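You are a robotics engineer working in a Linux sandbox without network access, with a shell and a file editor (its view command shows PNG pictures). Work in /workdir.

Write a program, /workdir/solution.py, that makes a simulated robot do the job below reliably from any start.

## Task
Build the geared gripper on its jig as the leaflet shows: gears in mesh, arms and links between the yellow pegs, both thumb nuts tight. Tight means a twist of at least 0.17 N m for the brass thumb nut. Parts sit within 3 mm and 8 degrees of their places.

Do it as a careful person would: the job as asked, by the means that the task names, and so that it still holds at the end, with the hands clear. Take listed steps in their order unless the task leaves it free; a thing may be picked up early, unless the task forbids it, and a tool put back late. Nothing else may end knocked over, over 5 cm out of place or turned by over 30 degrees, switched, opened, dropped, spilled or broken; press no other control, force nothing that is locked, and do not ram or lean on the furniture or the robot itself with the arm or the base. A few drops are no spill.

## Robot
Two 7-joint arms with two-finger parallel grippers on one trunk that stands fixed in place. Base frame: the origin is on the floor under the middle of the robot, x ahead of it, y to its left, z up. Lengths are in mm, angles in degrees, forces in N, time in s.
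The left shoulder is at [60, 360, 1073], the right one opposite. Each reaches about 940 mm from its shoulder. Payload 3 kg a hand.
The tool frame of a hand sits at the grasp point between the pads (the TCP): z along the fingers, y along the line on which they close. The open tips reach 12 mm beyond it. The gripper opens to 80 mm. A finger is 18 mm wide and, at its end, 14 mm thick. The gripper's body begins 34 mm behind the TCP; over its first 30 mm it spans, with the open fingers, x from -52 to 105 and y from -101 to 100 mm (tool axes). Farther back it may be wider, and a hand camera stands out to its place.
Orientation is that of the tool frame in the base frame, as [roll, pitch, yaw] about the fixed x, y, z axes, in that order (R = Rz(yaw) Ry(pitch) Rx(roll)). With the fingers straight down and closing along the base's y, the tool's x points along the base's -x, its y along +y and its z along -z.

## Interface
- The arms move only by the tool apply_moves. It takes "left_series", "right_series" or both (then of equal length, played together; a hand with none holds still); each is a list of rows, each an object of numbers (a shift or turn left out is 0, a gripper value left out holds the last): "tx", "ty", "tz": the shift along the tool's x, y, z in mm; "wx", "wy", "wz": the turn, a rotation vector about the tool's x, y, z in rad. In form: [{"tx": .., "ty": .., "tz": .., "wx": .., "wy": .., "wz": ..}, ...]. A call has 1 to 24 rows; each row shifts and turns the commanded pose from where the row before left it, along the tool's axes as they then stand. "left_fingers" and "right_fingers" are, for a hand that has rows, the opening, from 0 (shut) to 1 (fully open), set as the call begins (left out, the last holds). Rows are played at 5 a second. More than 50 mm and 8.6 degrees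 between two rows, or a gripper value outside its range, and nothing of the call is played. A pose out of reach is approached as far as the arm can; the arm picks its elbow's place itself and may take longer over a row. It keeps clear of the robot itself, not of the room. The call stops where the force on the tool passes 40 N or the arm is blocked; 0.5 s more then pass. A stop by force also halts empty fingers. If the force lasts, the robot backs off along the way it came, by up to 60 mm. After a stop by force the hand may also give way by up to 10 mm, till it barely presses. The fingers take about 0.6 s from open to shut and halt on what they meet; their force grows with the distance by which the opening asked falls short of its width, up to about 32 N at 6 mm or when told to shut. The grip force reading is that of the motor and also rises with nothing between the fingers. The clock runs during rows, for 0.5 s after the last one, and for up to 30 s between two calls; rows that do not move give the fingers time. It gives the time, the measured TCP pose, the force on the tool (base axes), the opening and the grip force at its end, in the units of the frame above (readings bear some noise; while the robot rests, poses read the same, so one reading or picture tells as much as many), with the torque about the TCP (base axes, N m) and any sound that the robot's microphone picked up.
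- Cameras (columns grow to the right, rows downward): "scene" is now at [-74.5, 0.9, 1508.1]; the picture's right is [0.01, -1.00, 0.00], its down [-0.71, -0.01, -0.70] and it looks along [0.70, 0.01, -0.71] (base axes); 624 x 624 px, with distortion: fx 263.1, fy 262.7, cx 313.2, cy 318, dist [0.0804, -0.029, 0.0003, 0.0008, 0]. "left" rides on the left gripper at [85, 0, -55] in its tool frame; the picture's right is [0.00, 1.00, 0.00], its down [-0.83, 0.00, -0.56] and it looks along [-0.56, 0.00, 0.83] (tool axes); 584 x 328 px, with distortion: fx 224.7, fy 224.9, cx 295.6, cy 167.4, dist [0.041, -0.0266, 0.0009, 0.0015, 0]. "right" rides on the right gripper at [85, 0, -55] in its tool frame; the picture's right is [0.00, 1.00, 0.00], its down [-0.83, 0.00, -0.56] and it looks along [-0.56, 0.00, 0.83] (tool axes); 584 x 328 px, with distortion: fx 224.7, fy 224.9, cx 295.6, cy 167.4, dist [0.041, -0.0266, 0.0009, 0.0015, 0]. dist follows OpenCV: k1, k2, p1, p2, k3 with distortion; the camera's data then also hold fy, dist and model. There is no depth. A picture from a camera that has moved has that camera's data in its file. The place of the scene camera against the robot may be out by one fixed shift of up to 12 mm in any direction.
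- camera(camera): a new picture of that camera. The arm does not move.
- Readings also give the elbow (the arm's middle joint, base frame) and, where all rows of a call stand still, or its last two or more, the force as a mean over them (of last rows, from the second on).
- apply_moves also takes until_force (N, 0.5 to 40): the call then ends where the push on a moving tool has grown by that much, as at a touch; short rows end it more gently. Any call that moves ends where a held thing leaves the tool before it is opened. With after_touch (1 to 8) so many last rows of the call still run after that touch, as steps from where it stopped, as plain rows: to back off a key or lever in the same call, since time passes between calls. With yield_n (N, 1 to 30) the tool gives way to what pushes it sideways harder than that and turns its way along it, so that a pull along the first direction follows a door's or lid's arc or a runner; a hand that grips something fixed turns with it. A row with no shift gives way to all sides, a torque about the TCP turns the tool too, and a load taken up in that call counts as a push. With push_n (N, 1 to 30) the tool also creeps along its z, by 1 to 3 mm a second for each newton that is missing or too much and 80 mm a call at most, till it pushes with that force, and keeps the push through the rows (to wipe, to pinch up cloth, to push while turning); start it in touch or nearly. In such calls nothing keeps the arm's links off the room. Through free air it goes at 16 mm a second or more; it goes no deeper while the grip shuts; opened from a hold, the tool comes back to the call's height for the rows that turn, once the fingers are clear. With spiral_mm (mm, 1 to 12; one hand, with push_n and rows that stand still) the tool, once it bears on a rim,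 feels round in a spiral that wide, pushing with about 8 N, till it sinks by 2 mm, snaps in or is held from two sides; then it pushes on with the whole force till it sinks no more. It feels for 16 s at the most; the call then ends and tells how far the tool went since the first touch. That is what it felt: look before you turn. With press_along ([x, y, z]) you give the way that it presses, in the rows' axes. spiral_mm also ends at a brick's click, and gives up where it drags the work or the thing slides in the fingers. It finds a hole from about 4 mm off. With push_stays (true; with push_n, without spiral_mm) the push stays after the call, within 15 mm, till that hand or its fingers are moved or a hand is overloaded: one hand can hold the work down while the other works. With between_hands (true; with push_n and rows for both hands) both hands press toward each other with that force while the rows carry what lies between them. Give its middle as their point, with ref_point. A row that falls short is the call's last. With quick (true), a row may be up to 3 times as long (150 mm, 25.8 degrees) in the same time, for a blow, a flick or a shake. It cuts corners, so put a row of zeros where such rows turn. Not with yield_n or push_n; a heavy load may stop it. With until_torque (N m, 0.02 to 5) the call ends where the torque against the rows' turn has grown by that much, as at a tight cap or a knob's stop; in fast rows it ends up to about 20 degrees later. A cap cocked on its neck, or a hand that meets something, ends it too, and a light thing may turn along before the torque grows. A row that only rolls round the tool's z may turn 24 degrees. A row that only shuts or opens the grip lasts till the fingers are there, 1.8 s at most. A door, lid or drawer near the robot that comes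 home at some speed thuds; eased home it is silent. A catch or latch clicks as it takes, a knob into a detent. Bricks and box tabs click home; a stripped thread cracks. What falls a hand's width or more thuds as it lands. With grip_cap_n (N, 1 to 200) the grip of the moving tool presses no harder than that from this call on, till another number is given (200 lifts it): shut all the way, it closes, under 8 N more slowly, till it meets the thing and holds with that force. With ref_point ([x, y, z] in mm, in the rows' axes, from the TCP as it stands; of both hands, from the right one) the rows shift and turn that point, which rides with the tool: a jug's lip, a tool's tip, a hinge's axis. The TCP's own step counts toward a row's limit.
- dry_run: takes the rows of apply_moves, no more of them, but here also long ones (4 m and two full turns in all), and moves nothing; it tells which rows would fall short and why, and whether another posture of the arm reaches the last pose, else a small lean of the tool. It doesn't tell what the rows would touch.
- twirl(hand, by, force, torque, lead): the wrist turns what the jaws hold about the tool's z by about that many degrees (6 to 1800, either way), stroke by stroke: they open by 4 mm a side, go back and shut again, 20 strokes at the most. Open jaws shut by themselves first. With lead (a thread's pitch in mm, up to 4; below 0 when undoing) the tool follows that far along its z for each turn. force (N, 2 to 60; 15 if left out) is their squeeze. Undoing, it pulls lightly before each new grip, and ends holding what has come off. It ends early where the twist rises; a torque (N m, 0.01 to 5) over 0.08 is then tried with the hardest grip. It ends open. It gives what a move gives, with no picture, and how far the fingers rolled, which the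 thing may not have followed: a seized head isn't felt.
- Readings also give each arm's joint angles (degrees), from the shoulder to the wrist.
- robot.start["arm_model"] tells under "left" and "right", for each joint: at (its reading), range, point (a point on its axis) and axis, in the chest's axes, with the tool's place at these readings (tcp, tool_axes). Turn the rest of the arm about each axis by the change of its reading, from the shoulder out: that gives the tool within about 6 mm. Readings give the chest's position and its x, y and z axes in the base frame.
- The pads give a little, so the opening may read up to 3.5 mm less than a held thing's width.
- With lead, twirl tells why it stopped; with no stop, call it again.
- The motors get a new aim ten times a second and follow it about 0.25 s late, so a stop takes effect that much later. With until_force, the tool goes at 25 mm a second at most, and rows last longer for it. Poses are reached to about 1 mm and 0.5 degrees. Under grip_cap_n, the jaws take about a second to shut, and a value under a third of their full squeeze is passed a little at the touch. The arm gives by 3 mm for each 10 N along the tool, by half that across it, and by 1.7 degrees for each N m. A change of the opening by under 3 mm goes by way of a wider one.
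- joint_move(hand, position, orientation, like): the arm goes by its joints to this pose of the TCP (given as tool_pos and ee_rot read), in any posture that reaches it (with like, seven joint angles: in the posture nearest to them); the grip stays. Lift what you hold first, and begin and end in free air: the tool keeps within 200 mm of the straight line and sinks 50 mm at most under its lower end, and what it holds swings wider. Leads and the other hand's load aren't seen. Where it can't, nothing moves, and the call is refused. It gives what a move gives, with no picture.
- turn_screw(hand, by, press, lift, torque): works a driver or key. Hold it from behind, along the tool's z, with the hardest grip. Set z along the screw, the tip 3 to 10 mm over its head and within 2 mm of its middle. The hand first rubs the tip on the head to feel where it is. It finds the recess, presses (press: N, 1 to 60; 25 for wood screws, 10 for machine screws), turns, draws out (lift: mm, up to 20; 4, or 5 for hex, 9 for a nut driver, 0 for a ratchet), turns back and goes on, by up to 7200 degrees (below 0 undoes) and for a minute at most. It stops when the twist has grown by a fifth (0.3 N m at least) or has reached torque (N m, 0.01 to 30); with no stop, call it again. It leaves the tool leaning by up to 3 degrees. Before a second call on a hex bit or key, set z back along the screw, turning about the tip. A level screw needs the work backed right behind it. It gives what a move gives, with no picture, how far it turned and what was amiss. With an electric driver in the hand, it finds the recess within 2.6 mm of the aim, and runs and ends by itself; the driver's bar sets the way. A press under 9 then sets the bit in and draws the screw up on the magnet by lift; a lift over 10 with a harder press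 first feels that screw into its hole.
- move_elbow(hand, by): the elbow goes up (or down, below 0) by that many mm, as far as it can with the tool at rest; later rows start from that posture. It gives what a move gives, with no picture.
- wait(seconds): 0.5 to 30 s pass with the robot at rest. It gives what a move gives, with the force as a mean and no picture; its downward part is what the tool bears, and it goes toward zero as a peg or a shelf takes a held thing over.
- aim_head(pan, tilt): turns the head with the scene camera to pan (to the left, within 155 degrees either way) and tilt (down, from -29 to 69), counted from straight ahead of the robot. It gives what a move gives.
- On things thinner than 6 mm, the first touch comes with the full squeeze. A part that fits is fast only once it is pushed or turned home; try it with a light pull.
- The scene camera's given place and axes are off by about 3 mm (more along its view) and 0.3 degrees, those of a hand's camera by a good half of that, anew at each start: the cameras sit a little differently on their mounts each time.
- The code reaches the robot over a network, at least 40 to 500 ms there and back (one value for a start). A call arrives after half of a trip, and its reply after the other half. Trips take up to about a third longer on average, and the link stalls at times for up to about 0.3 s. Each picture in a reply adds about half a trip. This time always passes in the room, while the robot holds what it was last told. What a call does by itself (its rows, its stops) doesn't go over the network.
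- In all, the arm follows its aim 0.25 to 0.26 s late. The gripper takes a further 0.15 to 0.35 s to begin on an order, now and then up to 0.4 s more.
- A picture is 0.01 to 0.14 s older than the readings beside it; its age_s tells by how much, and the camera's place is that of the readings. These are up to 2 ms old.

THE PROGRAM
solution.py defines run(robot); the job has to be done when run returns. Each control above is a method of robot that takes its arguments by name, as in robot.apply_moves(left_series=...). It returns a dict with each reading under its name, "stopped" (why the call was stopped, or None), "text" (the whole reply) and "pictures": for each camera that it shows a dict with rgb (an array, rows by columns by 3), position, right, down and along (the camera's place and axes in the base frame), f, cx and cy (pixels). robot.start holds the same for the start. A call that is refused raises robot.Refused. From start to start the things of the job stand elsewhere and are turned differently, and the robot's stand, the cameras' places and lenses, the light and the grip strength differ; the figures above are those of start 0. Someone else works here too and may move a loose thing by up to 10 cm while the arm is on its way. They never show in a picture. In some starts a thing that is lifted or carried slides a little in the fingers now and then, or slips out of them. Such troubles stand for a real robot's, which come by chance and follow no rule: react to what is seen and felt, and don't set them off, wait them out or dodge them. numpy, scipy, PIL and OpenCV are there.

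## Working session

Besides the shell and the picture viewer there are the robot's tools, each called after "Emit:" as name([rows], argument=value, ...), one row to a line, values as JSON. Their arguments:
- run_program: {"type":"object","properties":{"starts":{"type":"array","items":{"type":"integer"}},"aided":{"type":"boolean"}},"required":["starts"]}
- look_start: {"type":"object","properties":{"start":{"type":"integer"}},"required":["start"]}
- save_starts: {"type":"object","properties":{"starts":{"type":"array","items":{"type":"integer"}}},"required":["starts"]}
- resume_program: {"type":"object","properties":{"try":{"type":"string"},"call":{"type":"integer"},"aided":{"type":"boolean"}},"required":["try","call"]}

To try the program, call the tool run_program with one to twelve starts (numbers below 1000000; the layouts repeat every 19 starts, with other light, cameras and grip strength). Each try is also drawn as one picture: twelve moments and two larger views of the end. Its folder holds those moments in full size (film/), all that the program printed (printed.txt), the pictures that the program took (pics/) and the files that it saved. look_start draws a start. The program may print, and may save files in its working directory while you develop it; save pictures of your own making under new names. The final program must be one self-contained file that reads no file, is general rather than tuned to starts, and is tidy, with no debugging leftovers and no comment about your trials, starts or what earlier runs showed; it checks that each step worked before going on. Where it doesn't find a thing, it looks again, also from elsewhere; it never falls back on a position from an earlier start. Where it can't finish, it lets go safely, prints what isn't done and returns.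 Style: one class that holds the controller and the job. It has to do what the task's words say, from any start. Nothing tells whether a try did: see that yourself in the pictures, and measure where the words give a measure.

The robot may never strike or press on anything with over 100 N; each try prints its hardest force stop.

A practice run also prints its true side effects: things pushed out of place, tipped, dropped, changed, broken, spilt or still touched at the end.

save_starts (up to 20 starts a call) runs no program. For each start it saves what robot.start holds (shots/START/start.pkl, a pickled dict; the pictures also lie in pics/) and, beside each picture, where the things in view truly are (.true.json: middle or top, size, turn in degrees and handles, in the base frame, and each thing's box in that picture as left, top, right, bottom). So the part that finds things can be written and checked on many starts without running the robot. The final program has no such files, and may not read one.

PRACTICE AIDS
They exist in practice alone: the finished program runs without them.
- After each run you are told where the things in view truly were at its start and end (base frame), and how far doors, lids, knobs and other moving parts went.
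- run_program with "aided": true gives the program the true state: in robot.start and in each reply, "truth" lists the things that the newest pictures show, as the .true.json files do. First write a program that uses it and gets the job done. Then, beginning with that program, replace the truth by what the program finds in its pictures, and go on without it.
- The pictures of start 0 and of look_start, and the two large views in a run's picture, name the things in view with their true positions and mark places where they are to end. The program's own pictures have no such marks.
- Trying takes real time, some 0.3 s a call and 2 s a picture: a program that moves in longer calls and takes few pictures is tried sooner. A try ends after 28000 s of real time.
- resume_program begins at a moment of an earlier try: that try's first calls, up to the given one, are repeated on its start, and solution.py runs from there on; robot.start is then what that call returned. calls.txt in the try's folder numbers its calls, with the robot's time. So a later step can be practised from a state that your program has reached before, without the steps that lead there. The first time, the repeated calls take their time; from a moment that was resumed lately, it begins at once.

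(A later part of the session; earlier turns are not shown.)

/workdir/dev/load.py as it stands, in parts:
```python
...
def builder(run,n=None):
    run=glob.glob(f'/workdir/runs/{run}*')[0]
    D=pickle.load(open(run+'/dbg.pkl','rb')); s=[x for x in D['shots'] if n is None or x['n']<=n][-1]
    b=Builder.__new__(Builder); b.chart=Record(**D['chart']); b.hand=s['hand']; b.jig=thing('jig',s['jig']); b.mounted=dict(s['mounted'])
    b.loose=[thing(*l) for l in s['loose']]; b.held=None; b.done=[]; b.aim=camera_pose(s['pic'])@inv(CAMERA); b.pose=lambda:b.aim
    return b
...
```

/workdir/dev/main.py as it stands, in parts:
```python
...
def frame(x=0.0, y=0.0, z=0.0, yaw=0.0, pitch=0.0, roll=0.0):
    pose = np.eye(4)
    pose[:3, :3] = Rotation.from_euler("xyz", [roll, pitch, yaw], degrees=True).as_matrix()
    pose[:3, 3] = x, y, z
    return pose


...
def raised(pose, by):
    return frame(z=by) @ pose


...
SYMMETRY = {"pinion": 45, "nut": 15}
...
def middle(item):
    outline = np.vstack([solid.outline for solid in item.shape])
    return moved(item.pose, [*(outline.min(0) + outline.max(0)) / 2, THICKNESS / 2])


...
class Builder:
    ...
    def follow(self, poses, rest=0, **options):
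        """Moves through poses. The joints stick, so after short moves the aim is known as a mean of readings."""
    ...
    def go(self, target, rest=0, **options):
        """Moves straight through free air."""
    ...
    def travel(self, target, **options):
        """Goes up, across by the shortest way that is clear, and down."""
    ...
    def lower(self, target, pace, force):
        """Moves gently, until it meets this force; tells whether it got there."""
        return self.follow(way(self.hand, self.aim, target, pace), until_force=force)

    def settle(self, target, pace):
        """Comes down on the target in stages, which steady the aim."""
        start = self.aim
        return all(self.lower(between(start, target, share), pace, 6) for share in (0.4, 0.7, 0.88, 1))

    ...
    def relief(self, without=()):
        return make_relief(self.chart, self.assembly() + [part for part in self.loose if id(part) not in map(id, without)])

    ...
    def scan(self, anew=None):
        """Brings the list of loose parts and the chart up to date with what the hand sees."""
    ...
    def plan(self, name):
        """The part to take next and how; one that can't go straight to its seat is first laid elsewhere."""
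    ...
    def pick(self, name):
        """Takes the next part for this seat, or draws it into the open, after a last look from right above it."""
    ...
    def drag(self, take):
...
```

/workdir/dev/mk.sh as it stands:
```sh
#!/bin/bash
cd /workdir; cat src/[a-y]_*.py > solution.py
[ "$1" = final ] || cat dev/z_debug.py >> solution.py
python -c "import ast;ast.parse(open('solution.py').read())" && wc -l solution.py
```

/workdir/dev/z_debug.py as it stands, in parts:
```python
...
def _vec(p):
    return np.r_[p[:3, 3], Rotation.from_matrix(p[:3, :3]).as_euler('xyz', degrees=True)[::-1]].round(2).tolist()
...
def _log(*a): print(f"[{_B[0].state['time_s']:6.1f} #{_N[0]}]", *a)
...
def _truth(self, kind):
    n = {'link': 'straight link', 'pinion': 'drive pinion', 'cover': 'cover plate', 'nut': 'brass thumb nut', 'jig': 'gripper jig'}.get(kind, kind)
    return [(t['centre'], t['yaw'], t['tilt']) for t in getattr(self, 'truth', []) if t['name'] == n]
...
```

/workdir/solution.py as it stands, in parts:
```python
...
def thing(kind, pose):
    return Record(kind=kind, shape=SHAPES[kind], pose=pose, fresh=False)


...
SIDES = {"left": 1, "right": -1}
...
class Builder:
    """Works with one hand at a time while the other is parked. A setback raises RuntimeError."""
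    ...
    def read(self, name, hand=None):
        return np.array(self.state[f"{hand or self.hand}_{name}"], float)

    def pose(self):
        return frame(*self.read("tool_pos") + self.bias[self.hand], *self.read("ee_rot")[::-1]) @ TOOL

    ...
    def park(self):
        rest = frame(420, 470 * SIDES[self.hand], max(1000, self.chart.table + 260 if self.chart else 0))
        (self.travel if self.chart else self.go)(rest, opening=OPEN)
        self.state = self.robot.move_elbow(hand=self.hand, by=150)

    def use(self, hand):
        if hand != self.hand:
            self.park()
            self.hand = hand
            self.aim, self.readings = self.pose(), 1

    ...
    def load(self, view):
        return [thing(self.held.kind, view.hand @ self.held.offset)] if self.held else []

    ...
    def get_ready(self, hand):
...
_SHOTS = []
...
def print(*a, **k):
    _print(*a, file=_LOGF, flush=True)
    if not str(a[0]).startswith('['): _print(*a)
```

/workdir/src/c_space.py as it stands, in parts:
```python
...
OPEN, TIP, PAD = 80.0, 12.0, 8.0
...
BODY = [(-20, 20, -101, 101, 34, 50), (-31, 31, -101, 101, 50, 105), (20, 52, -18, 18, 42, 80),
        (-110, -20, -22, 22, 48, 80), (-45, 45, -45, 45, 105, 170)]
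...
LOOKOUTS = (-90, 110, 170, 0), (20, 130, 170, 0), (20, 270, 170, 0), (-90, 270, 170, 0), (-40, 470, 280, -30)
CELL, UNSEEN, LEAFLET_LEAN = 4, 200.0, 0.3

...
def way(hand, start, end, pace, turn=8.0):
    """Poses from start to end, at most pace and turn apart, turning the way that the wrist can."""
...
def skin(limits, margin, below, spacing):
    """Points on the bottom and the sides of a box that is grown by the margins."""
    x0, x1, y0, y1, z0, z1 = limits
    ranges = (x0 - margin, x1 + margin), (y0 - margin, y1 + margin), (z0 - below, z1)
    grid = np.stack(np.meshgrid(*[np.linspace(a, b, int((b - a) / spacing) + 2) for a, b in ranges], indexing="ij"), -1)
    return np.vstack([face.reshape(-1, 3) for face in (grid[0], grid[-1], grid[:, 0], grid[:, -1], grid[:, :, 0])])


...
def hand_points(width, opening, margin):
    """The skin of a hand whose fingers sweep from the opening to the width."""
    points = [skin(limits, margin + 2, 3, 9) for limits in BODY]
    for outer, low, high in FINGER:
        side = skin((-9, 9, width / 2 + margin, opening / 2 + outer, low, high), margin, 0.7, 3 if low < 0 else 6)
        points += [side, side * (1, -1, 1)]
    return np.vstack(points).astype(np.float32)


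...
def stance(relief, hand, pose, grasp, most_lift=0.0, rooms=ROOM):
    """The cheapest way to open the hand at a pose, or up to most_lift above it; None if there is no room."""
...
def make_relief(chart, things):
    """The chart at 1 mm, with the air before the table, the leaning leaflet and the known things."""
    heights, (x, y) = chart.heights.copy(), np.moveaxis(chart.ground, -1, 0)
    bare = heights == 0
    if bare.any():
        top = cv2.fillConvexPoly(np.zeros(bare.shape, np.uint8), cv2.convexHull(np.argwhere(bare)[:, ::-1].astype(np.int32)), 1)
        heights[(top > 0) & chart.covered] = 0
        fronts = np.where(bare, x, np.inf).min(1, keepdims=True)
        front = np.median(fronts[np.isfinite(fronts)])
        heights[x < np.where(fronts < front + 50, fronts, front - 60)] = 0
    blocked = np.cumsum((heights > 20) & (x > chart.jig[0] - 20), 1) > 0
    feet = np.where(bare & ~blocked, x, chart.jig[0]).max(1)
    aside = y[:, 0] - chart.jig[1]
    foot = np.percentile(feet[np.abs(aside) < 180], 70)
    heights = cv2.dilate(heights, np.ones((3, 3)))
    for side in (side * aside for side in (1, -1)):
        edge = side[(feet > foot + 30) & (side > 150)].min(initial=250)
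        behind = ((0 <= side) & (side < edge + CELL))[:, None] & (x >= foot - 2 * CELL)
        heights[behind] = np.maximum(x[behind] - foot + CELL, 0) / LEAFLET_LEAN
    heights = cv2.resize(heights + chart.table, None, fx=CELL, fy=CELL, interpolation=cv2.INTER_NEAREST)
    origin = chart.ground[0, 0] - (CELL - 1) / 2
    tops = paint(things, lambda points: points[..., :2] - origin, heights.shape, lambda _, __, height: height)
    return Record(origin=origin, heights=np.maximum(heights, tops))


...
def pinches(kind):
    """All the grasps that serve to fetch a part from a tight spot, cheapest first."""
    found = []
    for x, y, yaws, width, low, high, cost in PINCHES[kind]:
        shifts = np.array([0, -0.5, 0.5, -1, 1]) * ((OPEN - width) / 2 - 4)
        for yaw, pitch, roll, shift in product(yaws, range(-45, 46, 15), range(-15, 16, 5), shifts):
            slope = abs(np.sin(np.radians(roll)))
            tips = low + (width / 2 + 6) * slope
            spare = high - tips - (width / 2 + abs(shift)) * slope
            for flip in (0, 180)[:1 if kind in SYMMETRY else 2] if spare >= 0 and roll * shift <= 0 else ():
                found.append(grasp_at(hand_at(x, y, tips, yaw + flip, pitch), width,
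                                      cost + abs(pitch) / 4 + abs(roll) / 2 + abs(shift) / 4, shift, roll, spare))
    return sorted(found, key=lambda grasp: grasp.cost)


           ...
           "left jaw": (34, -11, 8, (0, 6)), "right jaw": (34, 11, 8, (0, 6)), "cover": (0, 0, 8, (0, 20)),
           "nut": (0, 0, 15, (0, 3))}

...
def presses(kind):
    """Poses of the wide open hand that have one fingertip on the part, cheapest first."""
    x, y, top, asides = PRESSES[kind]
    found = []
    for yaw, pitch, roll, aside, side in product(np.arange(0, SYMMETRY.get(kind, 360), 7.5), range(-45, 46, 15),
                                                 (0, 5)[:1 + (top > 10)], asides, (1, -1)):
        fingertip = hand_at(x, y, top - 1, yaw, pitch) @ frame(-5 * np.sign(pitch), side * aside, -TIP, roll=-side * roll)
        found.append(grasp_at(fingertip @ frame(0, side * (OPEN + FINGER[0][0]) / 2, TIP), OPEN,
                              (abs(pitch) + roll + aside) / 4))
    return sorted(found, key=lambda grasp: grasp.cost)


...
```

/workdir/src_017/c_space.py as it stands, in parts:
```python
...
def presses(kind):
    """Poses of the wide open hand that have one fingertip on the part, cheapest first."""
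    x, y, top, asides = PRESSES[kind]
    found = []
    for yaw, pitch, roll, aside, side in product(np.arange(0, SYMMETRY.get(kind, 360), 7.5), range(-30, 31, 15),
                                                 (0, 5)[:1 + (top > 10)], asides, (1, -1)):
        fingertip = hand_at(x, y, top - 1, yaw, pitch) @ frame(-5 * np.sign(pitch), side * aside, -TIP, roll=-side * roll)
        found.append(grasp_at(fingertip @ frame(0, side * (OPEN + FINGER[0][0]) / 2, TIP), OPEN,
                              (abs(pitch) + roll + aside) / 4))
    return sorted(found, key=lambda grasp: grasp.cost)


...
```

View /tmp/a.png

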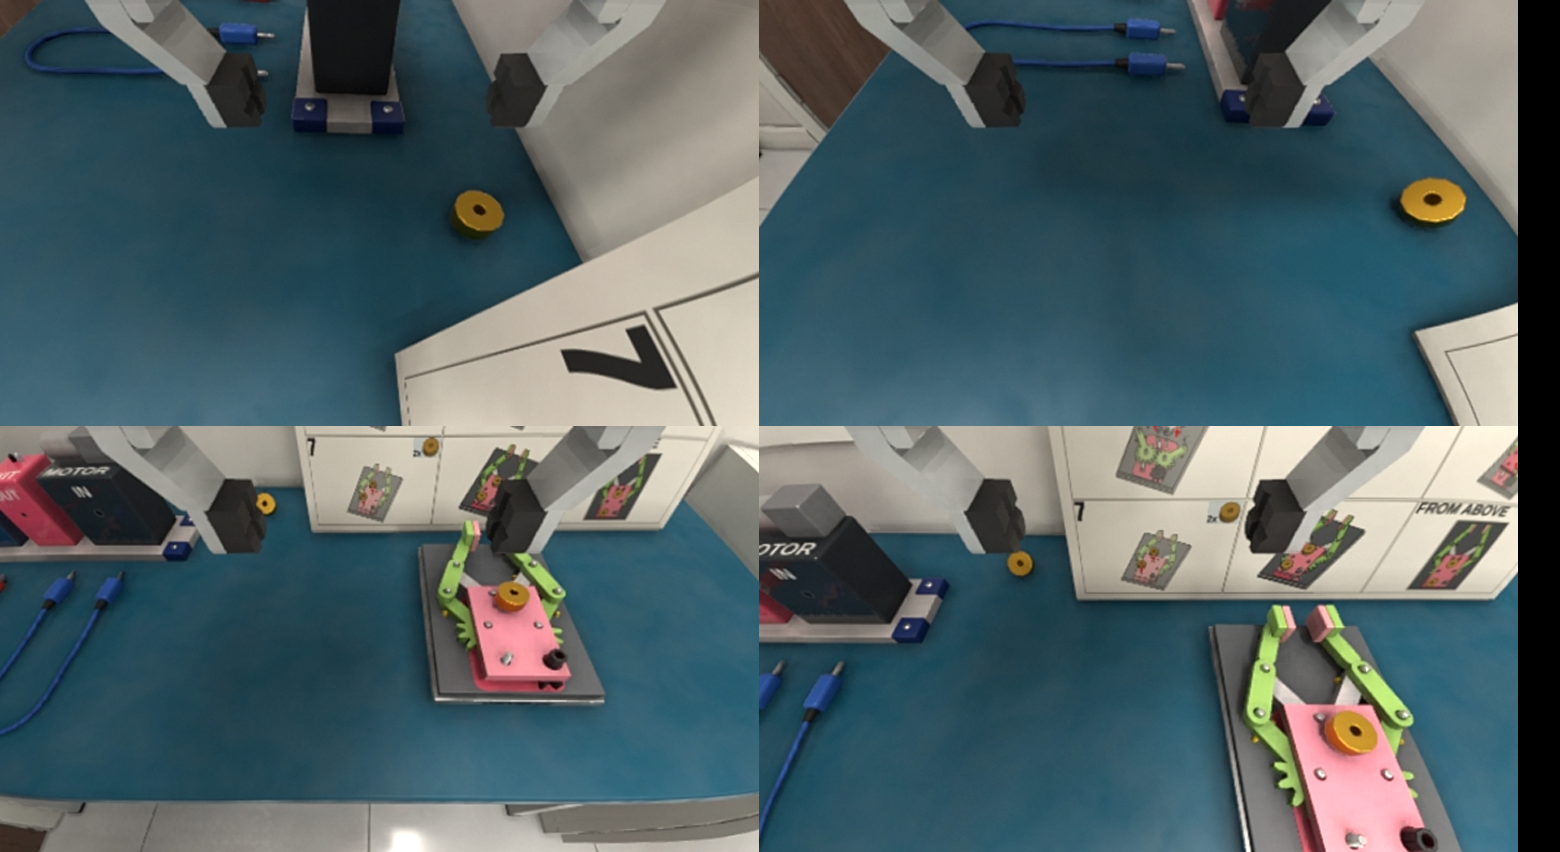

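```bash
cd /workdir && sed -n 385,402p runs/017_start5/calls.txt | cut -c1-220; cat > dev/res.py <<'E'
"""res.py RUN SHOT scenario.py : builds a solution.py that resumes with the Builder state at that shot"""
import sys,pickle,glob,base64,zlib,subprocess
run,n,sc=sys.argv[1],int(sys.argv[2]),sys.argv[3]
D=pickle.load(open(glob.glob(f'/workdir/runs/{run}*')[0]+'/dbg.pkl','rb'))
S=[s for s in D['shots'] if s['n']<=n]; s=S[-1]; print('shot',s['n'],list(s['mounted']),[k for k,_ in s['loose']],s['held'] and s['held'][0])
cor={x['hand']:x['cor'].tolist() for x in D['shots']}
st=dict(hand=s['hand'],cor=cor,jig=s['jig'].tolist(),mounted={k:v.tolist() for k,v in s['mounted'].items()},loose=[(k,p.tolist()) for k,p in s['loose']],chart={k:(v.tolist() if hasattr(v,'tolist') else v) for k,v in D['chart'].items()})
blob=base64.b64encode(zlib.compress(pickle.dumps(st))).decode()
subprocess.run(['/workdir/dev/mk.sh'])
open('/workdir/solution.py','a').write(f'''
import base64 as _b64, zlib as _zl
_ST=_pk.loads(_zl.decompress(_b64.b64decode("{blob}")))
def _restore(spy):
    pics={{h:spy.r.camera(camera=h) for h in SIDES}}
    spy.start=dict(pics['right']); spy.start['pictures']={{h:pics[h]['pictures'][h] for h in SIDES}}
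    _SHOTS.extend([dict(n=-2,hand='left'),dict(n=-1,hand='right')])
    b=Builder(spy); b.hand=_ST['hand']; b.aim=b.pose(); b.correction={{h:np.array(c) for h,c in _ST['cor'].items()}}
    b.jig=thing('jig',np.array(_ST['jig'])); b.mounted={{k:np.array(v) for k,v in _ST['mounted'].items()}}; b.done=list(b.mounted)
    b.loose=[thing(k,np.array(p)) for k,p in _ST['loose']]
    b.chart=Record(**{{k:(np.array(v) if isinstance(v,list) else v) for k,v in _ST['chart'].items()}})
    return b
{open(sc).read()}
def _run(spy): scenario(_restore(spy))
''')
E
grep -n "drag" runs/01[5-7]*/log.txt | cut -c1-150
```

```text
385 623.4 s apply_moves
386 624.1 s apply_moves
387 624.9 s apply_moves
388 625.6 s apply_moves
389 626.4 s apply_moves
390 627.5 s apply_moves
391 633.5 s apply_moves
392 634.5 s apply_moves
393 638.2 s apply_moves
394 639.1 s apply_moves
395 640.6 s apply_moves
396 640.7 s camera
397 646.1 s apply_moves
398 647.9 s apply_moves
399 649.2 s apply_moves
400 650.4 s apply_moves
401 651.3 s apply_moves
402 653.4 s apply_moves
runs/017_start12/log.txt:98:[ 239.0 #141] drag pinion [-65.0, 0.0, 0.0, 0.0, 0.0, 0.0]
runs/017_start4/log.txt:340:[ 843.9 #467] drag nut [-101.42, -27.18, 0.0, 0.0, 0.0, 0.0]
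runs/017_start5/log.txt:283:[ 646.1 #397] drag nut [-110.0, 0.0, 0.0, 0.0, 0.0, 0.0]
runs/017_start7/log.txt:147:[ 373.9 #198] drag left jaw [14.24, 53.13, 0.0, 0.0, 0.0, 0.0]
runs/017_start7/log.txt:300:[ 821.5 #420] drag nut [-96.59, -25.88, 0.0, 0.0, 0.0, 0.0]
```

```bash
cd /workdir && python - <<'E'
p='/workdir/src/c_space.py'; s=open(p).read()
s=s.replace('"nut": (0, 0, 15, (0, 3))}','"nut": (0, 0, 15, (0, 2, 4, 6))}')
s=s.replace("range(-45, 46, 15),\n                                                 (0, 5)","range(-30, 31, 15),\n                                                 (0, 5)")
s=s.replace("points = [skin(limits, margin + 2, 3, 9) for limits in BODY]","points = [skin(limits, min(2 * margin, margin + 2), 3, 9) for limits in BODY]")
open(p,'w').write(s)
E
cd dev; python pl.py 5; python - <<'E'
from load import *
b=builder('017_start5',396); b.seek=lambda k:None
t=b.plan('rear nut'); print(t.stance.pose[:3,3], t.grasp.pose[:3,3], t.drag[:2,3], t.cost, middle(t.part))
r=b.relief(); print([(x,int(r.heights[int(245-r.origin[1]),int(x-r.origin[0])])) for x in range(878,896)])
E
cat > sc1.py <<'E'
def scenario(b):
    part=[p for p in b.loose if p.kind=='nut'][0]
    b.scan(anew=part)
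    take=b.pick('rear nut')
    part=[p for p in b.loose if p.kind=='nut'][0]
    _log('nut now',middle(part),_truth(b,'nut'))
    x,y,_=part.pose[:3,3]
    top=frame(x,y,b.chart.table+14,90)@frame(0,47,TIP)
    b.travel(raised(top,30)); b.settle(raised(top,4),4); b.lower(raised(top,-3),0.5,3)
    for n,d in ((4,(-10,0)),(8,(-10,0)),(8,(0,-10)),(8,(0,10)),(8,(10,0))):
        b.follow(way(b.hand,b.aim,frame(*d)@b.aim,2.5),rest=5,push_n=n)
        _log(n,d,b.read('force'),_vec(b.pose()))
    b.go(raised(b.aim,55),rest=2); b.scan(); _log(_truth(b,'nut'))
E
python res.py 017_start5 396 sc1.py
```

```text
5 [667. -10.] r3 l2{gear arm w45 o57 p0 r0}>l3 r5 r2 r2 r1 r7{right jaw w22 o80 p0 r0}>r1 l2 l1s29 l24{nut w80 o80 p15 r-5}DRAG[-110.    0.]l1s29
[784.62 239.73 761.31] [  0.   -53.87  21.86] [-106.25   28.47] 15.75 [838.41 242.71 743.46]
[(878, 739), (879, 739), (880, 739), (881, 739), (882, 739), (883, 739), (884, 739), (885, 739), (886, 739), (887, 739), (888, 739), (889, 739), (890, 739), (891, 939), (892, 939), (893, 939), (894, 939), (895, 939)]
1507 solution.py
shot 396 ['left gear arm', 'right gear arm', 'pinion', 'left link', 'right link', 'left jaw', 'right jaw', 'cover', 'front nut'] ['nut', 'link'] None
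```

```bash
cd /workdir && python - <<'E'
p='/workdir/src/c_space.py'; s=open(p).read()
s=s.replace("product(np.arange(0, SYMMETRY.get(kind, 360), 7.5), range(-30, 31, 15),","product(range(0, SYMMETRY.get(kind, 360), 5), range(-30, 31, 15),")
s=s.replace("(abs(pitch) + roll + aside) / 4))","(abs(pitch) + roll + aside * top / 4) / 4))")
open(p,'w').write(s)
E
cd dev; python pl.py 5; python - <<'E'
from load import *
b=builder('017_start5',396); b.seek=lambda k:None
t=b.plan('rear nut'); print(t.stance.pose[:3,3], t.grasp.pose[:3,3], t.drag[:2,3], t.cost, middle(t.part))
E
python res.py 017_start5 396 sc1.py
```

```text
5 [667. -10.] r3 l2{gear arm w45 o57 p0 r0}>l3 r5 r2 r2 r1 r7{right jaw w22 o80 p0 r0}>r1 l2 l1s29 l28{nut w80 o80 p15 r-5}DRAG[-110.    0.]l1s29
[784.57 244.43 761.31] [-9.35 53.05 21.86] [-106.25   28.47] 19.01314400170398 [838.41 242.71 743.46]
1507 solution.py
shot 396 ['left gear arm', 'right gear arm', 'pinion', 'left link', 'right link', 'left jaw', 'right jaw', 'cover', 'front nut'] ['nut', 'link'] None
```

Emit:
resume_program(try="017_start5", call=396, aided=true)

```text
start 5: the program crashed; ended at 628 s after 2 calls; force stops 1, the hardest at 40 N; side effects: gr leaflet is still touched; picture: runs/018_start5/film.png
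truly, at the start (base frame, mm): gear arm middle [588.0, 123.0, 750.0], turned 8.0 degrees; straight link middle [599.0, -107.0, 750.0], turned -16.0 degrees; left jaw middle [722.0, -181.0, 751.0], turned -87.0 degrees; gear arm middle [708.0, 241.0, 750.0], turned -27.0 degrees; straight link middle [576.0, -178.0, 750.0], turned 6.0 degrees; right jaw middle [722.0, -287.0, 751.0], turned -98.0 degrees; drive pinion middle [637.0, -264.0, 753.0], turned 57.0 degrees; cover plate middle [728.0, 144.0, 744.0], turned -97.0 degrees; brass thumb nut middle [629.0, 270.0, 747.0], turned 95.0 degrees; brass thumb nut middle [839.0, 243.0, 747.0], turned -106.0 degrees; blue plug middle [692.0, 369.0, 746.0], turned -90.0 degrees; blue lead middle [603.0, 395.0, 743.0]; blue plug middle [692.0, 421.0, 746.0], turned -90.0 degrees; ink pad middle [600.0, -450.0, 808.0], turned -90.0 degrees; red plug middle [690.0, 499.0, 746.0], turned -90.0 degrees; red lead middle [604.0, 525.0, 743.0]
truly, at the end (base frame, mm): gear arm middle [643.0, 18.0, 768.0], turned 36.0 degrees; straight link middle [682.0, -27.0, 777.0], turned -30.0 degrees; left jaw middle [670.0, -113.0, 751.0], turned -68.0 degrees; gear arm middle [659.0, -27.0, 776.0], turned -58.0 degrees; straight link middle [576.0, -178.0, 750.0], turned 6.0 degrees; right jaw middle [722.0, -287.0, 751.0], turned -98.0 degrees; drive pinion middle [598.0, -30.0, 771.0], turned 137.0 degrees; cover plate middle [728.0, 144.0, 744.0], turned -97.0 degrees; brass thumb nut middle [629.0, 270.0, 747.0], turned 95.0 degrees; brass thumb nut middle [839.0, 243.0, 747.0], turned -106.0 degrees; gripper leaflet middle [867.0, -28.0, 894.0], turned -90.0 degrees; gripper jig middle [667.0, -10.0, 762.0], turned -90.0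 degrees; ink pad middle [600.0, -450.0, 808.0], turned -90.0 degrees; test card middle [580.0, -620.0, 800.0], turned -85.0 degrees; blue plug middle [692.0, 369.0, 746.0], turned -90.0 degrees; rubber stamp middle [760.0, -440.0, 839.0], turned -90.0 degrees
Traceback (most recent call last):
  File "solution.py", line 1500, in run
    try: _run(_Spy(robot))
         ~~~~^^^^^^^^^^^^^
  File "solution.py", line 1534, in _run
    def _run(spy): scenario(_restore(spy))
                            ~~~~~~~~^^^^^
  File "solution.py", line 1515, in _restore
    b=Builder(spy); b.hand=_ST['hand']; b.aim=b.pose(); b.correction={h:np.array(c) for h,c in _ST['cor'].items()}
  File "solution.py", line 1448, in new
    try: r = old(self, *a, **k)
             ~~~^^^^^^^^^^^^^^^
  File "solution.py", line 826, in __init__
    self.bias = {hand: (camera_pose(robot.start["pictures"][hand]) @ inv(CAMERA))[:3, 3] - self.read("tool_pos", hand)
                                                                                           ~~~~~~~~~^^^^^^^^^^^^^^^^^^
  File "solution.py", line 835, in read
    return np.array(self.state[f"{hand or self.hand}_{name}"], float)
                    ~~~~~~~~~~^^^^^^^^^^^^^^^^^^^^^^^^^^^^^^^
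KeyError: 'left_tool_pos'
Traceback (most recent call last):
  File "solution.py", line 1502, in run
    b = _B[0]; _log('cpu', _time.process_time() - t0)
               ~~~~^^^^^^^^^^^^^^^^^^^^^^^^^^^^^^^^^^
  File "solution.py", line 1441, in _log
    def _log(*a): print(f"[{_B[0].state['time_s']:6.1f} #{_N[0]}]", *a)
                            ~~~~~~~~~~~^^^^^^^^^^
KeyError: 'time_s'
```

```bash
cd /workdir && rm dev/res.py && cat > dev/sc.sh <<'E'
#!/bin/bash
# sc.sh scenario.py : solution.py runs scenario(builder) instead of the job
/workdir/dev/mk.sh; cat /workdir/dev/$1 >> /workdir/solution.py; echo "def _run(spy): scenario(Builder(spy))" >> /workdir/solution.py
E
chmod +x dev/sc.sh; cat > dev/sc1.py <<'E'
def scenario(b):
    b.use('left'); b.use('right'); b.park(); b.hand='left'; b.aim=b.pose(); b.get_ready('left')
    b.loose=[p for p in b.loose if p.kind!='nut' or middle(p)[0]>800]
    plan=Builder.plan
    def only(self,name):
        self.loose=[p for p in self.loose if p.kind!='nut' or middle(p)[0]>700]
        return plan(self,name)
    Builder.plan=only
    take=b.pick('rear nut')
    part=max([p for p in b.loose if p.kind=='nut'],key=lambda p:middle(p)[0])
    _log('nut now',middle(part),_truth(b,'nut'))
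    x,y,_=part.pose[:3,3]
    top=frame(x,y,b.chart.table+14,90)@frame(0,47,TIP)
    b.travel(raised(top,30)); b.settle(raised(top,4),4); b.lower(raised(top,-3),0.5,3)
    for n,d in ((4,(-10,0)),(8,(-10,0)),(8,(0,-10)),(8,(0,10)),(8,(10,0))):
        b.follow(way(b.hand,b.aim,frame(*d)@b.aim,2.5),rest=5,push_n=n)
        _log(n,d,b.read('force'),_vec(b.pose()))
    b.go(raised(b.aim,55),rest=2); b.scan(); _log(_truth(b,'nut'))
E
dev/sc.sh sc1.py
```

```text
1507 solution.py
```

Emit:
run_program(starts=[5], aided=true)

```text
start 5: the program ran to its end; ended at 96 s after 50 calls; force stops 1, the hardest at 40 N; side effects: gr arm1 is still touched; picture: runs/019_start5/film.png
truly, at the start (base frame, mm): gear arm middle [588.0, 123.0, 750.0], turned 8.0 degrees; straight link middle [599.0, -107.0, 750.0], turned -16.0 degrees; left jaw middle [722.0, -181.0, 751.0], turned -87.0 degrees; gear arm middle [708.0, 241.0, 750.0], turned -27.0 degrees; straight link middle [576.0, -178.0, 750.0], turned 6.0 degrees; right jaw middle [722.0, -287.0, 751.0], turned -98.0 degrees; drive pinion middle [637.0, -264.0, 753.0], turned 57.0 degrees; cover plate middle [728.0, 144.0, 744.0], turned -97.0 degrees; brass thumb nut middle [629.0, 270.0, 747.0], turned 95.0 degrees; brass thumb nut middle [839.0, 243.0, 747.0], turned -106.0 degrees; blue plug middle [692.0, 369.0, 746.0], turned -90.0 degrees; blue lead middle [603.0, 395.0, 743.0]; blue plug middle [692.0, 421.0, 746.0], turned -90.0 degrees; ink pad middle [600.0, -450.0, 808.0], turned -90.0 degrees; red plug middle [690.0, 499.0, 746.0], turned -90.0 degrees; red lead middle [604.0, 525.0, 743.0]
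truly, at the end (base frame, mm): gear arm middle [588.0, 123.0, 750.0], turned 8.0 degrees; straight link middle [599.0, -107.0, 750.0], turned -16.0 degrees; left jaw middle [722.0, -181.0, 751.0], turned -87.0 degrees; gear arm middle [779.0, 255.0, 971.0], turned 128.0 degrees; straight link middle [576.0, -178.0, 750.0], turned 6.0 degrees; right jaw middle [722.0, -287.0, 751.0], turned -98.0 degrees; drive pinion middle [637.0, -264.0, 753.0], turned 57.0 degrees; cover plate middle [728.0, 144.0, 744.0], turned -97.0 degrees; brass thumb nut middle [629.0, 270.0, 747.0], turned 95.0 degrees; brass thumb nut middle [839.0, 243.0, 747.0], turned -106.0 degrees; ink pad middle [600.0, -450.0, 808.0], turned -90.0 degrees; blue plug middle [692.0, 369.0, 746.0], turned -90.0 degrees; test card middle [580.0, -620.0, 800.0], turned -85.0 degrees; gripper leaflet middle [843.0, -29.0, 889.0], turned -90.0 degrees; blue plug middle [692.0, 421.0, 746.0], turned -90.0 degrees; blue lead middle [603.0, 395.0, 743.0]
Traceback (most recent call last):
  File "solution.py", line 1500, in run
    try: _run(_Spy(robot))
         ~~~~^^^^^^^^^^^^^
  File "solution.py", line 1526, in _run
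    def _run(spy): scenario(Builder(spy))
                   ~~~~~~~~^^^^^^^^^^^^^^
  File "solution.py", line 1521, in scenario
    b.travel(raised(top,30)); b.settle(raised(top,4),4); b.lower(raised(top,-3),0.5,3)
    ~~~~~~~~^^^^^^^^^^^^^^^^
  File "solution.py", line 1448, in new
    try: r = old(self, *a, **k)
             ~~~^^^^^^^^^^^^^^^
  File "solution.py", line 885, in travel
    self.go(stop)
    ~~~~~~~^^^^^^
  File "solution.py", line 868, in go
    raise RuntimeError(f"the {self.hand} hand was stopped: {self.state['stopped']}")
RuntimeError: the left hand was stopped: None
```

```bash
cd /workdir && cut -c1-260 runs/019_start5/log.txt | grep -v "fit " | tail -22; tail -8 runs/019_start5/calls.txt
```

```text
[  16.3 #13]    reply TOUCH [] [612.7, 36.4, 770.2] F [0.0, 0.6, 0.5] T [0.0, 0.0, 0.0]
[  21.6 #14] jig [632.35, -11.85, 757.56, -0.1, 0.0, 0.0]
[  34.6 #24] cal left [0.04, -0.4, -1.39, 0.07, 0.17, -0.32] jig [631.59, -11.3, 757.56, -0.08, 0.0, 0.0]
[  37.4 #25]    joints left [577.01, 98.45, 909.96, -0.1] [19.3, 17.7, 7.6, 120.8, -3.1, 41.6, 28.7] elbow [221.0, 292.0, 1351.0]
[  37.4 #26] scan left gear arm(588,121,8) gear arm(708,239,-27) link(575,-178,6) link(599,-108,-16) cover(728,143,-7) nut(629,269,5)
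[  43.6 #27]    joints left [687.81, 117.65, 909.66, 0.2] [16.5, 31.8, 5.3, 97.8, -4.0, 50.6, 23.7] elbow [285.0, 286.0, 1299.0]
[  43.6 #28] scan left gear arm(588,121,8) gear arm(708,239,-27) link(575,-178,6) link(599,-108,-16) cover(727,143,-7) nut(629,269,5) left jaw(721,-180,3) nut(839,242,10)
[  47.1 #29]    joints left [685.71, 259.05, 908.86, -0.0] [6.1, 25.7, 3.2, 108.2, -1.7, 46.1, 10.1] elbow [270.0, 332.0, 1321.0]
[  47.1 #30] scan left gear arm(588,121,8) gear arm(708,239,-27) link(575,-178,6) link(599,-108,-16) cover(727,143,-7) nut(628,269,0) left jaw(721,-180,3) nut(838,242,10)
[  49.3 #31]    joints left [576.91, 258.05, 909.76, -0.0] [6.9, 10.3, 4.1, 131.9, -0.9, 37.7, 11.7] elbow [195.0, 337.0, 1368.0]
[  49.3 #32] scan left gear arm(587,122,8) gear arm(708,239,-27) link(575,-178,6) link(599,-108,-16) cover(727,143,-7) nut(628,269,-0) left jaw(721,-180,3) nut(838,242,10)
[  53.1 #34]    joints left [628.21, 460.35, 1020.16, -30.0] [-5.0, 8.1, -5.2, 115.9, 0.3, 56.5, -40.3] elbow [186.0, 378.0, 1375.0]
[  53.1 #35] scan left gear arm(587,122,8) gear arm(708,239,-27) link(575,-178,6) link(599,-108,-16) cover(727,143,-7) nut(628,269,-0) left jaw(721,-180,3) nut(838,242,10)
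[  53.1 #35] plan rear nut gear arm left grasp [0.0, 0.0, 14.5, -37.5, 0.0, 0.0] at [694.9, 245.79, 754.26, -64.43, 0.0, 0.0] cost 1.0 open 57.0 VIA TABLE
[  64.8 #37]    joints left [697.01, 245.05, 810.06, -64.5] [5.4, 38.1, 4.9, 104.4, -4.5, 37.6, -51.6] elbow [317.0, 326.0, 1273.0]
[  64.8 #38] scan left gear arm(587,122,8) link(575,-178,6) link(599,-108,-16) cover(727,143,-7) left jaw(721,-180,3) nut(838,242,10) gear arm*(707,240,-27)
[  64.8 #38] plan rear nut gear arm left grasp [0.0, 0.0, 14.5, -37.5, 0.0, 0.0] at [694.86, 246.23, 754.26, -64.29, 0.0, 0.0] cost 0.0 open 57.0 VIA TABLE
[  85.8 #45] held gear arm 43.6 [0.33, -0.36, -14.68, 37.63, 0.07, -0.27] ref [0.33, -0.36, -14.68, 37.63, 0.08, -0.26]
[  85.8 #45] nut now [838.1  242.19 743.76] [([629.0, 270.0, 747.0], 95.0, 0), ([839.0, 243.0, 747.0], -106.0, 0)]
[  94.2 #49]    reply stopped in row 2 (left hand): the force on the tool passed its limit at 40 N (the readings are from after the stop); the commanded pose is now the measured one ['stops so far: 1, the hardest at 40 N'] [787.9, 243.0, 975.6] F [0.9, 0.1, -0
[  95.4 #50]    reply None ['stops so far: 1, the hardest at 40 N'] [787.4, 243.1, 975.7] F [1.0, 0.0, -0.2] T [-0.01, -0.02, -0.02]
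[  96.2 #50] cpu 35.290715806
43 84.1 s apply_moves
44 85.8 s apply_moves
45 85.8 s camera
46 88.7 s apply_moves
47 89.6 s apply_moves
48 94.2 s apply_moves
49 95.4 s apply_moves
50 96.2 s apply_moves
```

```bash
cd /workdir && ls runs/019_start5/film; grep -n "reply" runs/019_start5/log.txt | cut -c200-500; python - <<'E'
import json
for i in (5,4,7,9,12,0):
    for c in ['scene']:
        for t in json.load(open(f'/workdir/shots/{i}/pics/000_{c}.true.json'))['things']:
            if any(k in t['name'] for k in ('leaflet','jig','wall','table','bench')): print(i,t)
E
```

```text
00_0s.png
01_6s.png
02_12s.png
03_27s.png
04_33s.png
05_44s.png
06_49s.png
07_63s.png
08_79s.png
09_90s.png
10_95s.png
11_96s.png




: 1, the hardest at 40 N'] [787.9, 243.0, 975.6] F [0.9, 0.1, -0.5] T [0.0, 0.03, -0.01]

4 {'name': 'gripper jig', 'centre': [767.0, 90.0, 762.0], 'size': [130.0, 180.0, 43.0], 'yaw': -90.0, 'tilt': 0, 'foot_top_z': [740.0, 783.0], 'box': [282, 316, 320, 350]}
4 {'name': 'gripper leaflet', 'centre': [938.0, 90.0, 889.0], 'size': [420.0, 105.0, 298.0], 'yaw': -90.0, 'tilt': 0, 'foot_top_z': [740.0, 1038.0], 'box': [251, 241, 360, 316]}
7 {'name': 'gripper jig', 'centre': [717.0, -10.0, 762.0], 'size': [130.0, 180.0, 43.0], 'yaw': -90.0, 'tilt': 0, 'foot_top_z': [740.0, 783.0], 'box': [288, 297, 322, 331]}
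9 {'name': 'gripper jig', 'centre': [667.0, 40.0, 762.0], 'size': [130.0, 180.0, 43.0], 'yaw': -90.0, 'tilt': 0, 'foot_top_z': [740.0, 783.0], 'box': [262, 335, 302, 377]}
12 {'name': 'gripper jig', 'centre': [667.0, -10.0, 762.0], 'size': [130.0, 180.0, 43.0], 'yaw': -90.0, 'tilt': 0, 'foot_top_z': [740.0, 783.0], 'box': [318, 249, 359, 292]}
0 {'name': 'gripper jig', 'centre': [717.0, -60.0, 762.0], 'size': [130.0, 180.0, 43.0], 'yaw': -90.0, 'tilt': 0, 'foot_top_z': [740.0, 783.0], 'box': [315, 294, 348, 326]}
0 {'name': 'gripper leaflet', 'centre': [888.0, -60.0, 889.0], 'size': [420.0, 105.0, 298.0], 'yaw': -90.0, 'tilt': 0, 'foot_top_z': [740.0, 1038.0], 'box': [282, 221, 388, 293]}
```

View /workdir/runs/019_start5/film.png

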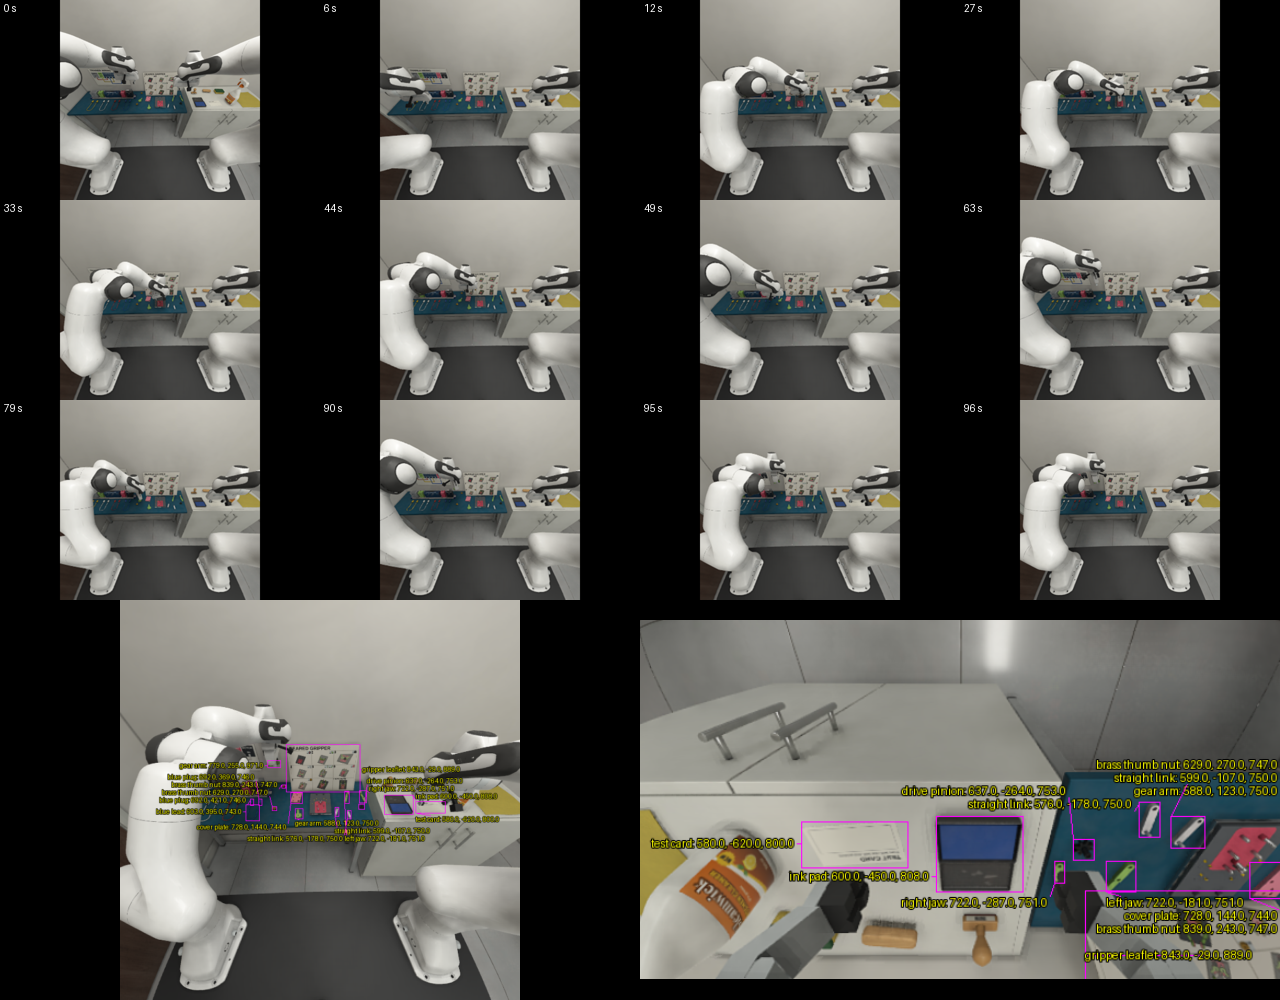

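```bash
cd /workdir/dev && python - <<'E'
from load import *
import json
for run in ('017_start5','019_start5','017_start4','017_start7','017_start9','017_start12','017_start13'):
    b=builder(run); c=b.chart; J=middle(b.jig)
    x,y=np.moveaxis(c.ground,-1,0); bare=c.heights==0
    far=np.where(bare,x,-1).max(1)
    print(run,J[:2].round(),[(int(y[i,0]-J[1]),int(far[i]-J[0])) for i in range(len(far)) if 170<abs(y[i,0]-J[1])<290 and i%3==0])
for i in range(19):
    for cam in ['scene','left','right']:
        for t in json.load(open(f'/workdir/shots/{i}/pics/000_{cam}.true.json'))['things']:
            if any(k in t['name'] for k in ('leaflet','jig')): print(i,t['name'][8:],t['centre'],end='; ')
    print()
E
```

```text
017_start5 [662.  -8.] [(-284, 226), (-272, 226), (-260, 226), (-248, 226), (-236, 222), (-224, 126), (-212, 126), (-200, 126), (-188, 126), (-176, 126), (171, 126), (183, 126), (195, 206), (207, 226), (219, 226), (231, 230), (243, 230), (255, 230), (267, 226), (279, 226)]
019_start5 [667. -11.] [(-280, 165), (-268, 157), (-256, 157), (-244, 141), (-232, 125), (-220, 121), (-208, 121), (-196, 121), (-184, 121), (-172, 121), (175, 121), (187, 121), (199, 205), (211, 221), (223, 221), (235, 221), (247, 221), (259, 221), (271, 221), (283, 221)]
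017_start4 [762.  92.] [(-283, 225), (-271, 225), (-259, 225), (-247, 225), (-235, 225), (-223, 225), (-211, 121), (-199, 121), (-187, 121), (-175, 121), (172, 121), (184, 121), (196, 121), (208, 121), (220, 221), (232, 225), (244, 225), (256, 225), (268, 229), (280, 229)]
017_start7 [710.  -8.] [(-284, 228), (-272, 228), (-260, 228), (-248, 228), (-236, 228), (-224, 228), (-212, 124), (-200, 124), (-188, 124), (-176, 124), (171, 124), (183, 124), (195, 124), (207, 124), (219, 224), (231, 224), (243, 228), (255, 228), (267, 228), (279, 228)]
017_start9 [662.  43.] [(-283, 225), (-271, 225), (-259, 225), (-247, 225), (-235, 225), (-223, 225), (-211, 121), (-199, 121), (-187, 121), (-175, 121), (172, 121), (184, 121), (196, 121), (208, 121), (220, 225), (232, 225), (244, 225), (256, 225), (268, 229), (280, 229)]
017_start12 [666.  -9.] [(-282, 225), (-270, 225), (-258, 225), (-246, 225), (-234, 221), (-222, 221), (-210, 117), (-198, 117), (-186, 117), (-174, 117), (173, 117), (185, 117), (197, 117), (209, 117), (221, 217), (233, 221), (245, 221), (257, 221), (269, 221), (281, 221)]
017_start13 [717. -61.] [(-289, 221), (-277, 221), (-265, 217), (-253, 217), (-241, 145), (-229, 117), (-217, 117), (-205, 117), (-193, 117), (-181, 117), (178, 121), (190, 217), (202, 217), (214, 221), (226, 221), (238, 221), (250, 221), (262, 221), (274, 221), (286, 221)]
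0 jig [717.0, -60.0, 762.0]; 0 leaflet [888.0, -60.0, 889.0]; 0 jig [717.0, -60.0, 762.0]; 0 leaflet [888.0, -60.0, 889.0]; 0 jig [717.0, -60.0, 762.0]; 0 leaflet [888.0, -60.0, 889.0]; 
1 jig [667.0, 40.0, 762.0]; 1 leaflet [838.0, 40.0, 889.0]; 1 jig [667.0, 40.0, 762.0]; 1 leaflet [838.0, 40.0, 889.0]; 1 jig [667.0, 40.0, 762.0]; 1 leaflet [838.0, 40.0, 889.0]; 
2 leaflet [838.0, 40.0, 889.0]; 2 leaflet [838.0, 40.0, 889.0]; 2 leaflet [838.0, 40.0, 889.0]; 
3 jig [717.0, -60.0, 762.0]; 3 jig [717.0, -60.0, 762.0]; 3 jig [717.0, -60.0, 762.0]; 
4 jig [767.0, 90.0, 762.0]; 4 leaflet [938.0, 90.0, 889.0]; 4 jig [767.0, 90.0, 762.0]; 4 leaflet [938.0, 90.0, 889.0]; 4 jig [767.0, 90.0, 762.0]; 4 leaflet [938.0, 90.0, 889.0]; 

6 jig [667.0, -10.0, 762.0]; 6 jig [667.0, -10.0, 762.0]; 6 jig [667.0, -10.0, 762.0]; 
7 jig [717.0, -10.0, 762.0]; 7 jig [717.0, -10.0, 762.0]; 7 jig [717.0, -10.0, 762.0]; 
8 leaflet [842.0, 9.0, 889.0]; 8 jig [667.0, -10.0, 762.0]; 8 leaflet [842.0, 9.0, 889.0]; 8 jig [667.0, -10.0, 762.0]; 8 leaflet [842.0, 9.0, 889.0]; 8 jig [667.0, -10.0, 762.0]; 
9 jig [667.0, 40.0, 762.0]; 9 jig [667.0, 40.0, 762.0]; 9 jig [667.0, 40.0, 762.0]; 
10 jig [717.0, -60.0, 762.0]; 10 jig [717.0, -60.0, 762.0]; 10 jig [717.0, -60.0, 762.0]; 
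11 leaflet [888.0, -10.0, 889.0]; 11 leaflet [888.0, -10.0, 889.0]; 11 leaflet [888.0, -10.0, 889.0]; 
12 jig [667.0, -10.0, 762.0]; 12 jig [667.0, -10.0, 762.0]; 12 jig [667.0, -10.0, 762.0]; 
13 jig [717.0, -60.0, 762.0]; 13 jig [717.0, -60.0, 762.0]; 13 jig [717.0, -60.0, 762.0]; 
14 jig [667.0, -60.0, 762.0]; 14 jig [667.0, -60.0, 762.0]; 14 jig [667.0, -60.0, 762.0]; 
15 jig [667.0, -10.0, 762.0]; 15 jig [667.0, -10.0, 762.0]; 15 jig [667.0, -10.0, 762.0]; 
16 leaflet [844.0, -53.0, 889.0]; 16 jig [667.0, -60.0, 762.0]; 16 leaflet [844.0, -53.0, 889.0]; 16 jig [667.0, -60.0, 762.0]; 16 leaflet [844.0, -53.0, 889.0]; 16 jig [667.0, -60.0, 762.0]; 
17 leaflet [838.0, -60.0, 889.0]; 17 jig [667.0, -60.0, 762.0]; 17 leaflet [838.0, -60.0, 889.0]; 17 jig [667.0, -60.0, 762.0]; 17 leaflet [838.0, -60.0, 889.0]; 17 jig [667.0, -60.0, 762.0]; 
18 leaflet [838.0, -10.0, 889.0]; 18 leaflet [838.0, -10.0, 889.0]; 18 leaflet [838.0, -10.0, 889.0]; 
```

```bash
cd /workdir && python - <<'E'
p='/workdir/src/c_space.py'; s=open(p).read()
s=s.replace("points = [skin(limits, min(2 * margin, margin + 2), 3, 9) for limits in BODY]","points = [skin(limits, margin + 2, 3, 9) for limits in BODY]")
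s=s.replace("""    heights = cv2.dilate(heights, np.ones((3, 3)))
""","""    heights[(heights >= UNSEEN) & (x > chart.jig[0])] = WALL
    heights = cv2.dilate(heights, np.ones((3, 3)))
""")
s=s.replace("CELL, UNSEEN, LEAFLET_LEAN = 4, 200.0, 0.3","CELL, UNSEEN, WALL, LEAFLET_LEAN = 4, 200.0, 1000.0, 0.3")
s=s.replace('''"""The chart at 1 mm, with the air before the table, the leaning leaflet and the known things."""''','''"""The chart at 1 mm, with the air before the table, the wall, the leaning leaflet and the known things."""''')
open(p,'w').write(s)
E
cat > dev/sc1.py <<'E'
def scenario(b):
    b.use('left'); b.use('right'); b.park(); b.hand='left'; b.aim=b.pose(); b.get_ready('left')
    def nut(): return min([p for p in b.loose if p.kind=='nut'],key=lambda p:middle(p)[0])
    for k,(aside,roll) in enumerate(((0,0),(4,5),(6,5),(6,0),(8,5),(8,0))):
        x,y,_=nut().pose[:3,3]; yaw=0; side=1 if k%2 else -1
        def top(x,y): return frame(x,y,b.chart.table+14,yaw)@frame(0,side*aside,0,roll=-side*roll)@frame(0,side*47,TIP)
        b.travel(raised(top(x,y),55),opening=OPEN); b.scan(anew=nut()); x,y,_=nut().pose[:3,3]; T=top(x,y)
        _log('try',aside,roll,(x,y),_truth(b,'nut'))
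        b.go(raised(T,55)); b.settle(raised(T,4),4); b.lower(raised(T,-3),0.5,3)
        if k==0:
            for n,d in ((4,(0,-10)),(8,(0,-10)),(8,(0,10)),(12,(0,-10))):
                b.follow(way(b.hand,b.aim,frame(*d)@b.aim,2.5),rest=5,push_n=n)
                _log(n,d,b.read('force'),_vec(b.pose()))
        else:
            b.follow(way(b.hand,b.aim,frame(0,side*30)@b.aim,5),push_n=4); _log(b.read('force'))
        b.go(raised(b.aim,55),rest=2); nut().pose=frame(0,side*30)@nut().pose; b.scan(anew=nut()); _log('after',_truth(b,'nut'))
E
dev/sc.sh sc1.py
```

```text
1508 solution.py
```

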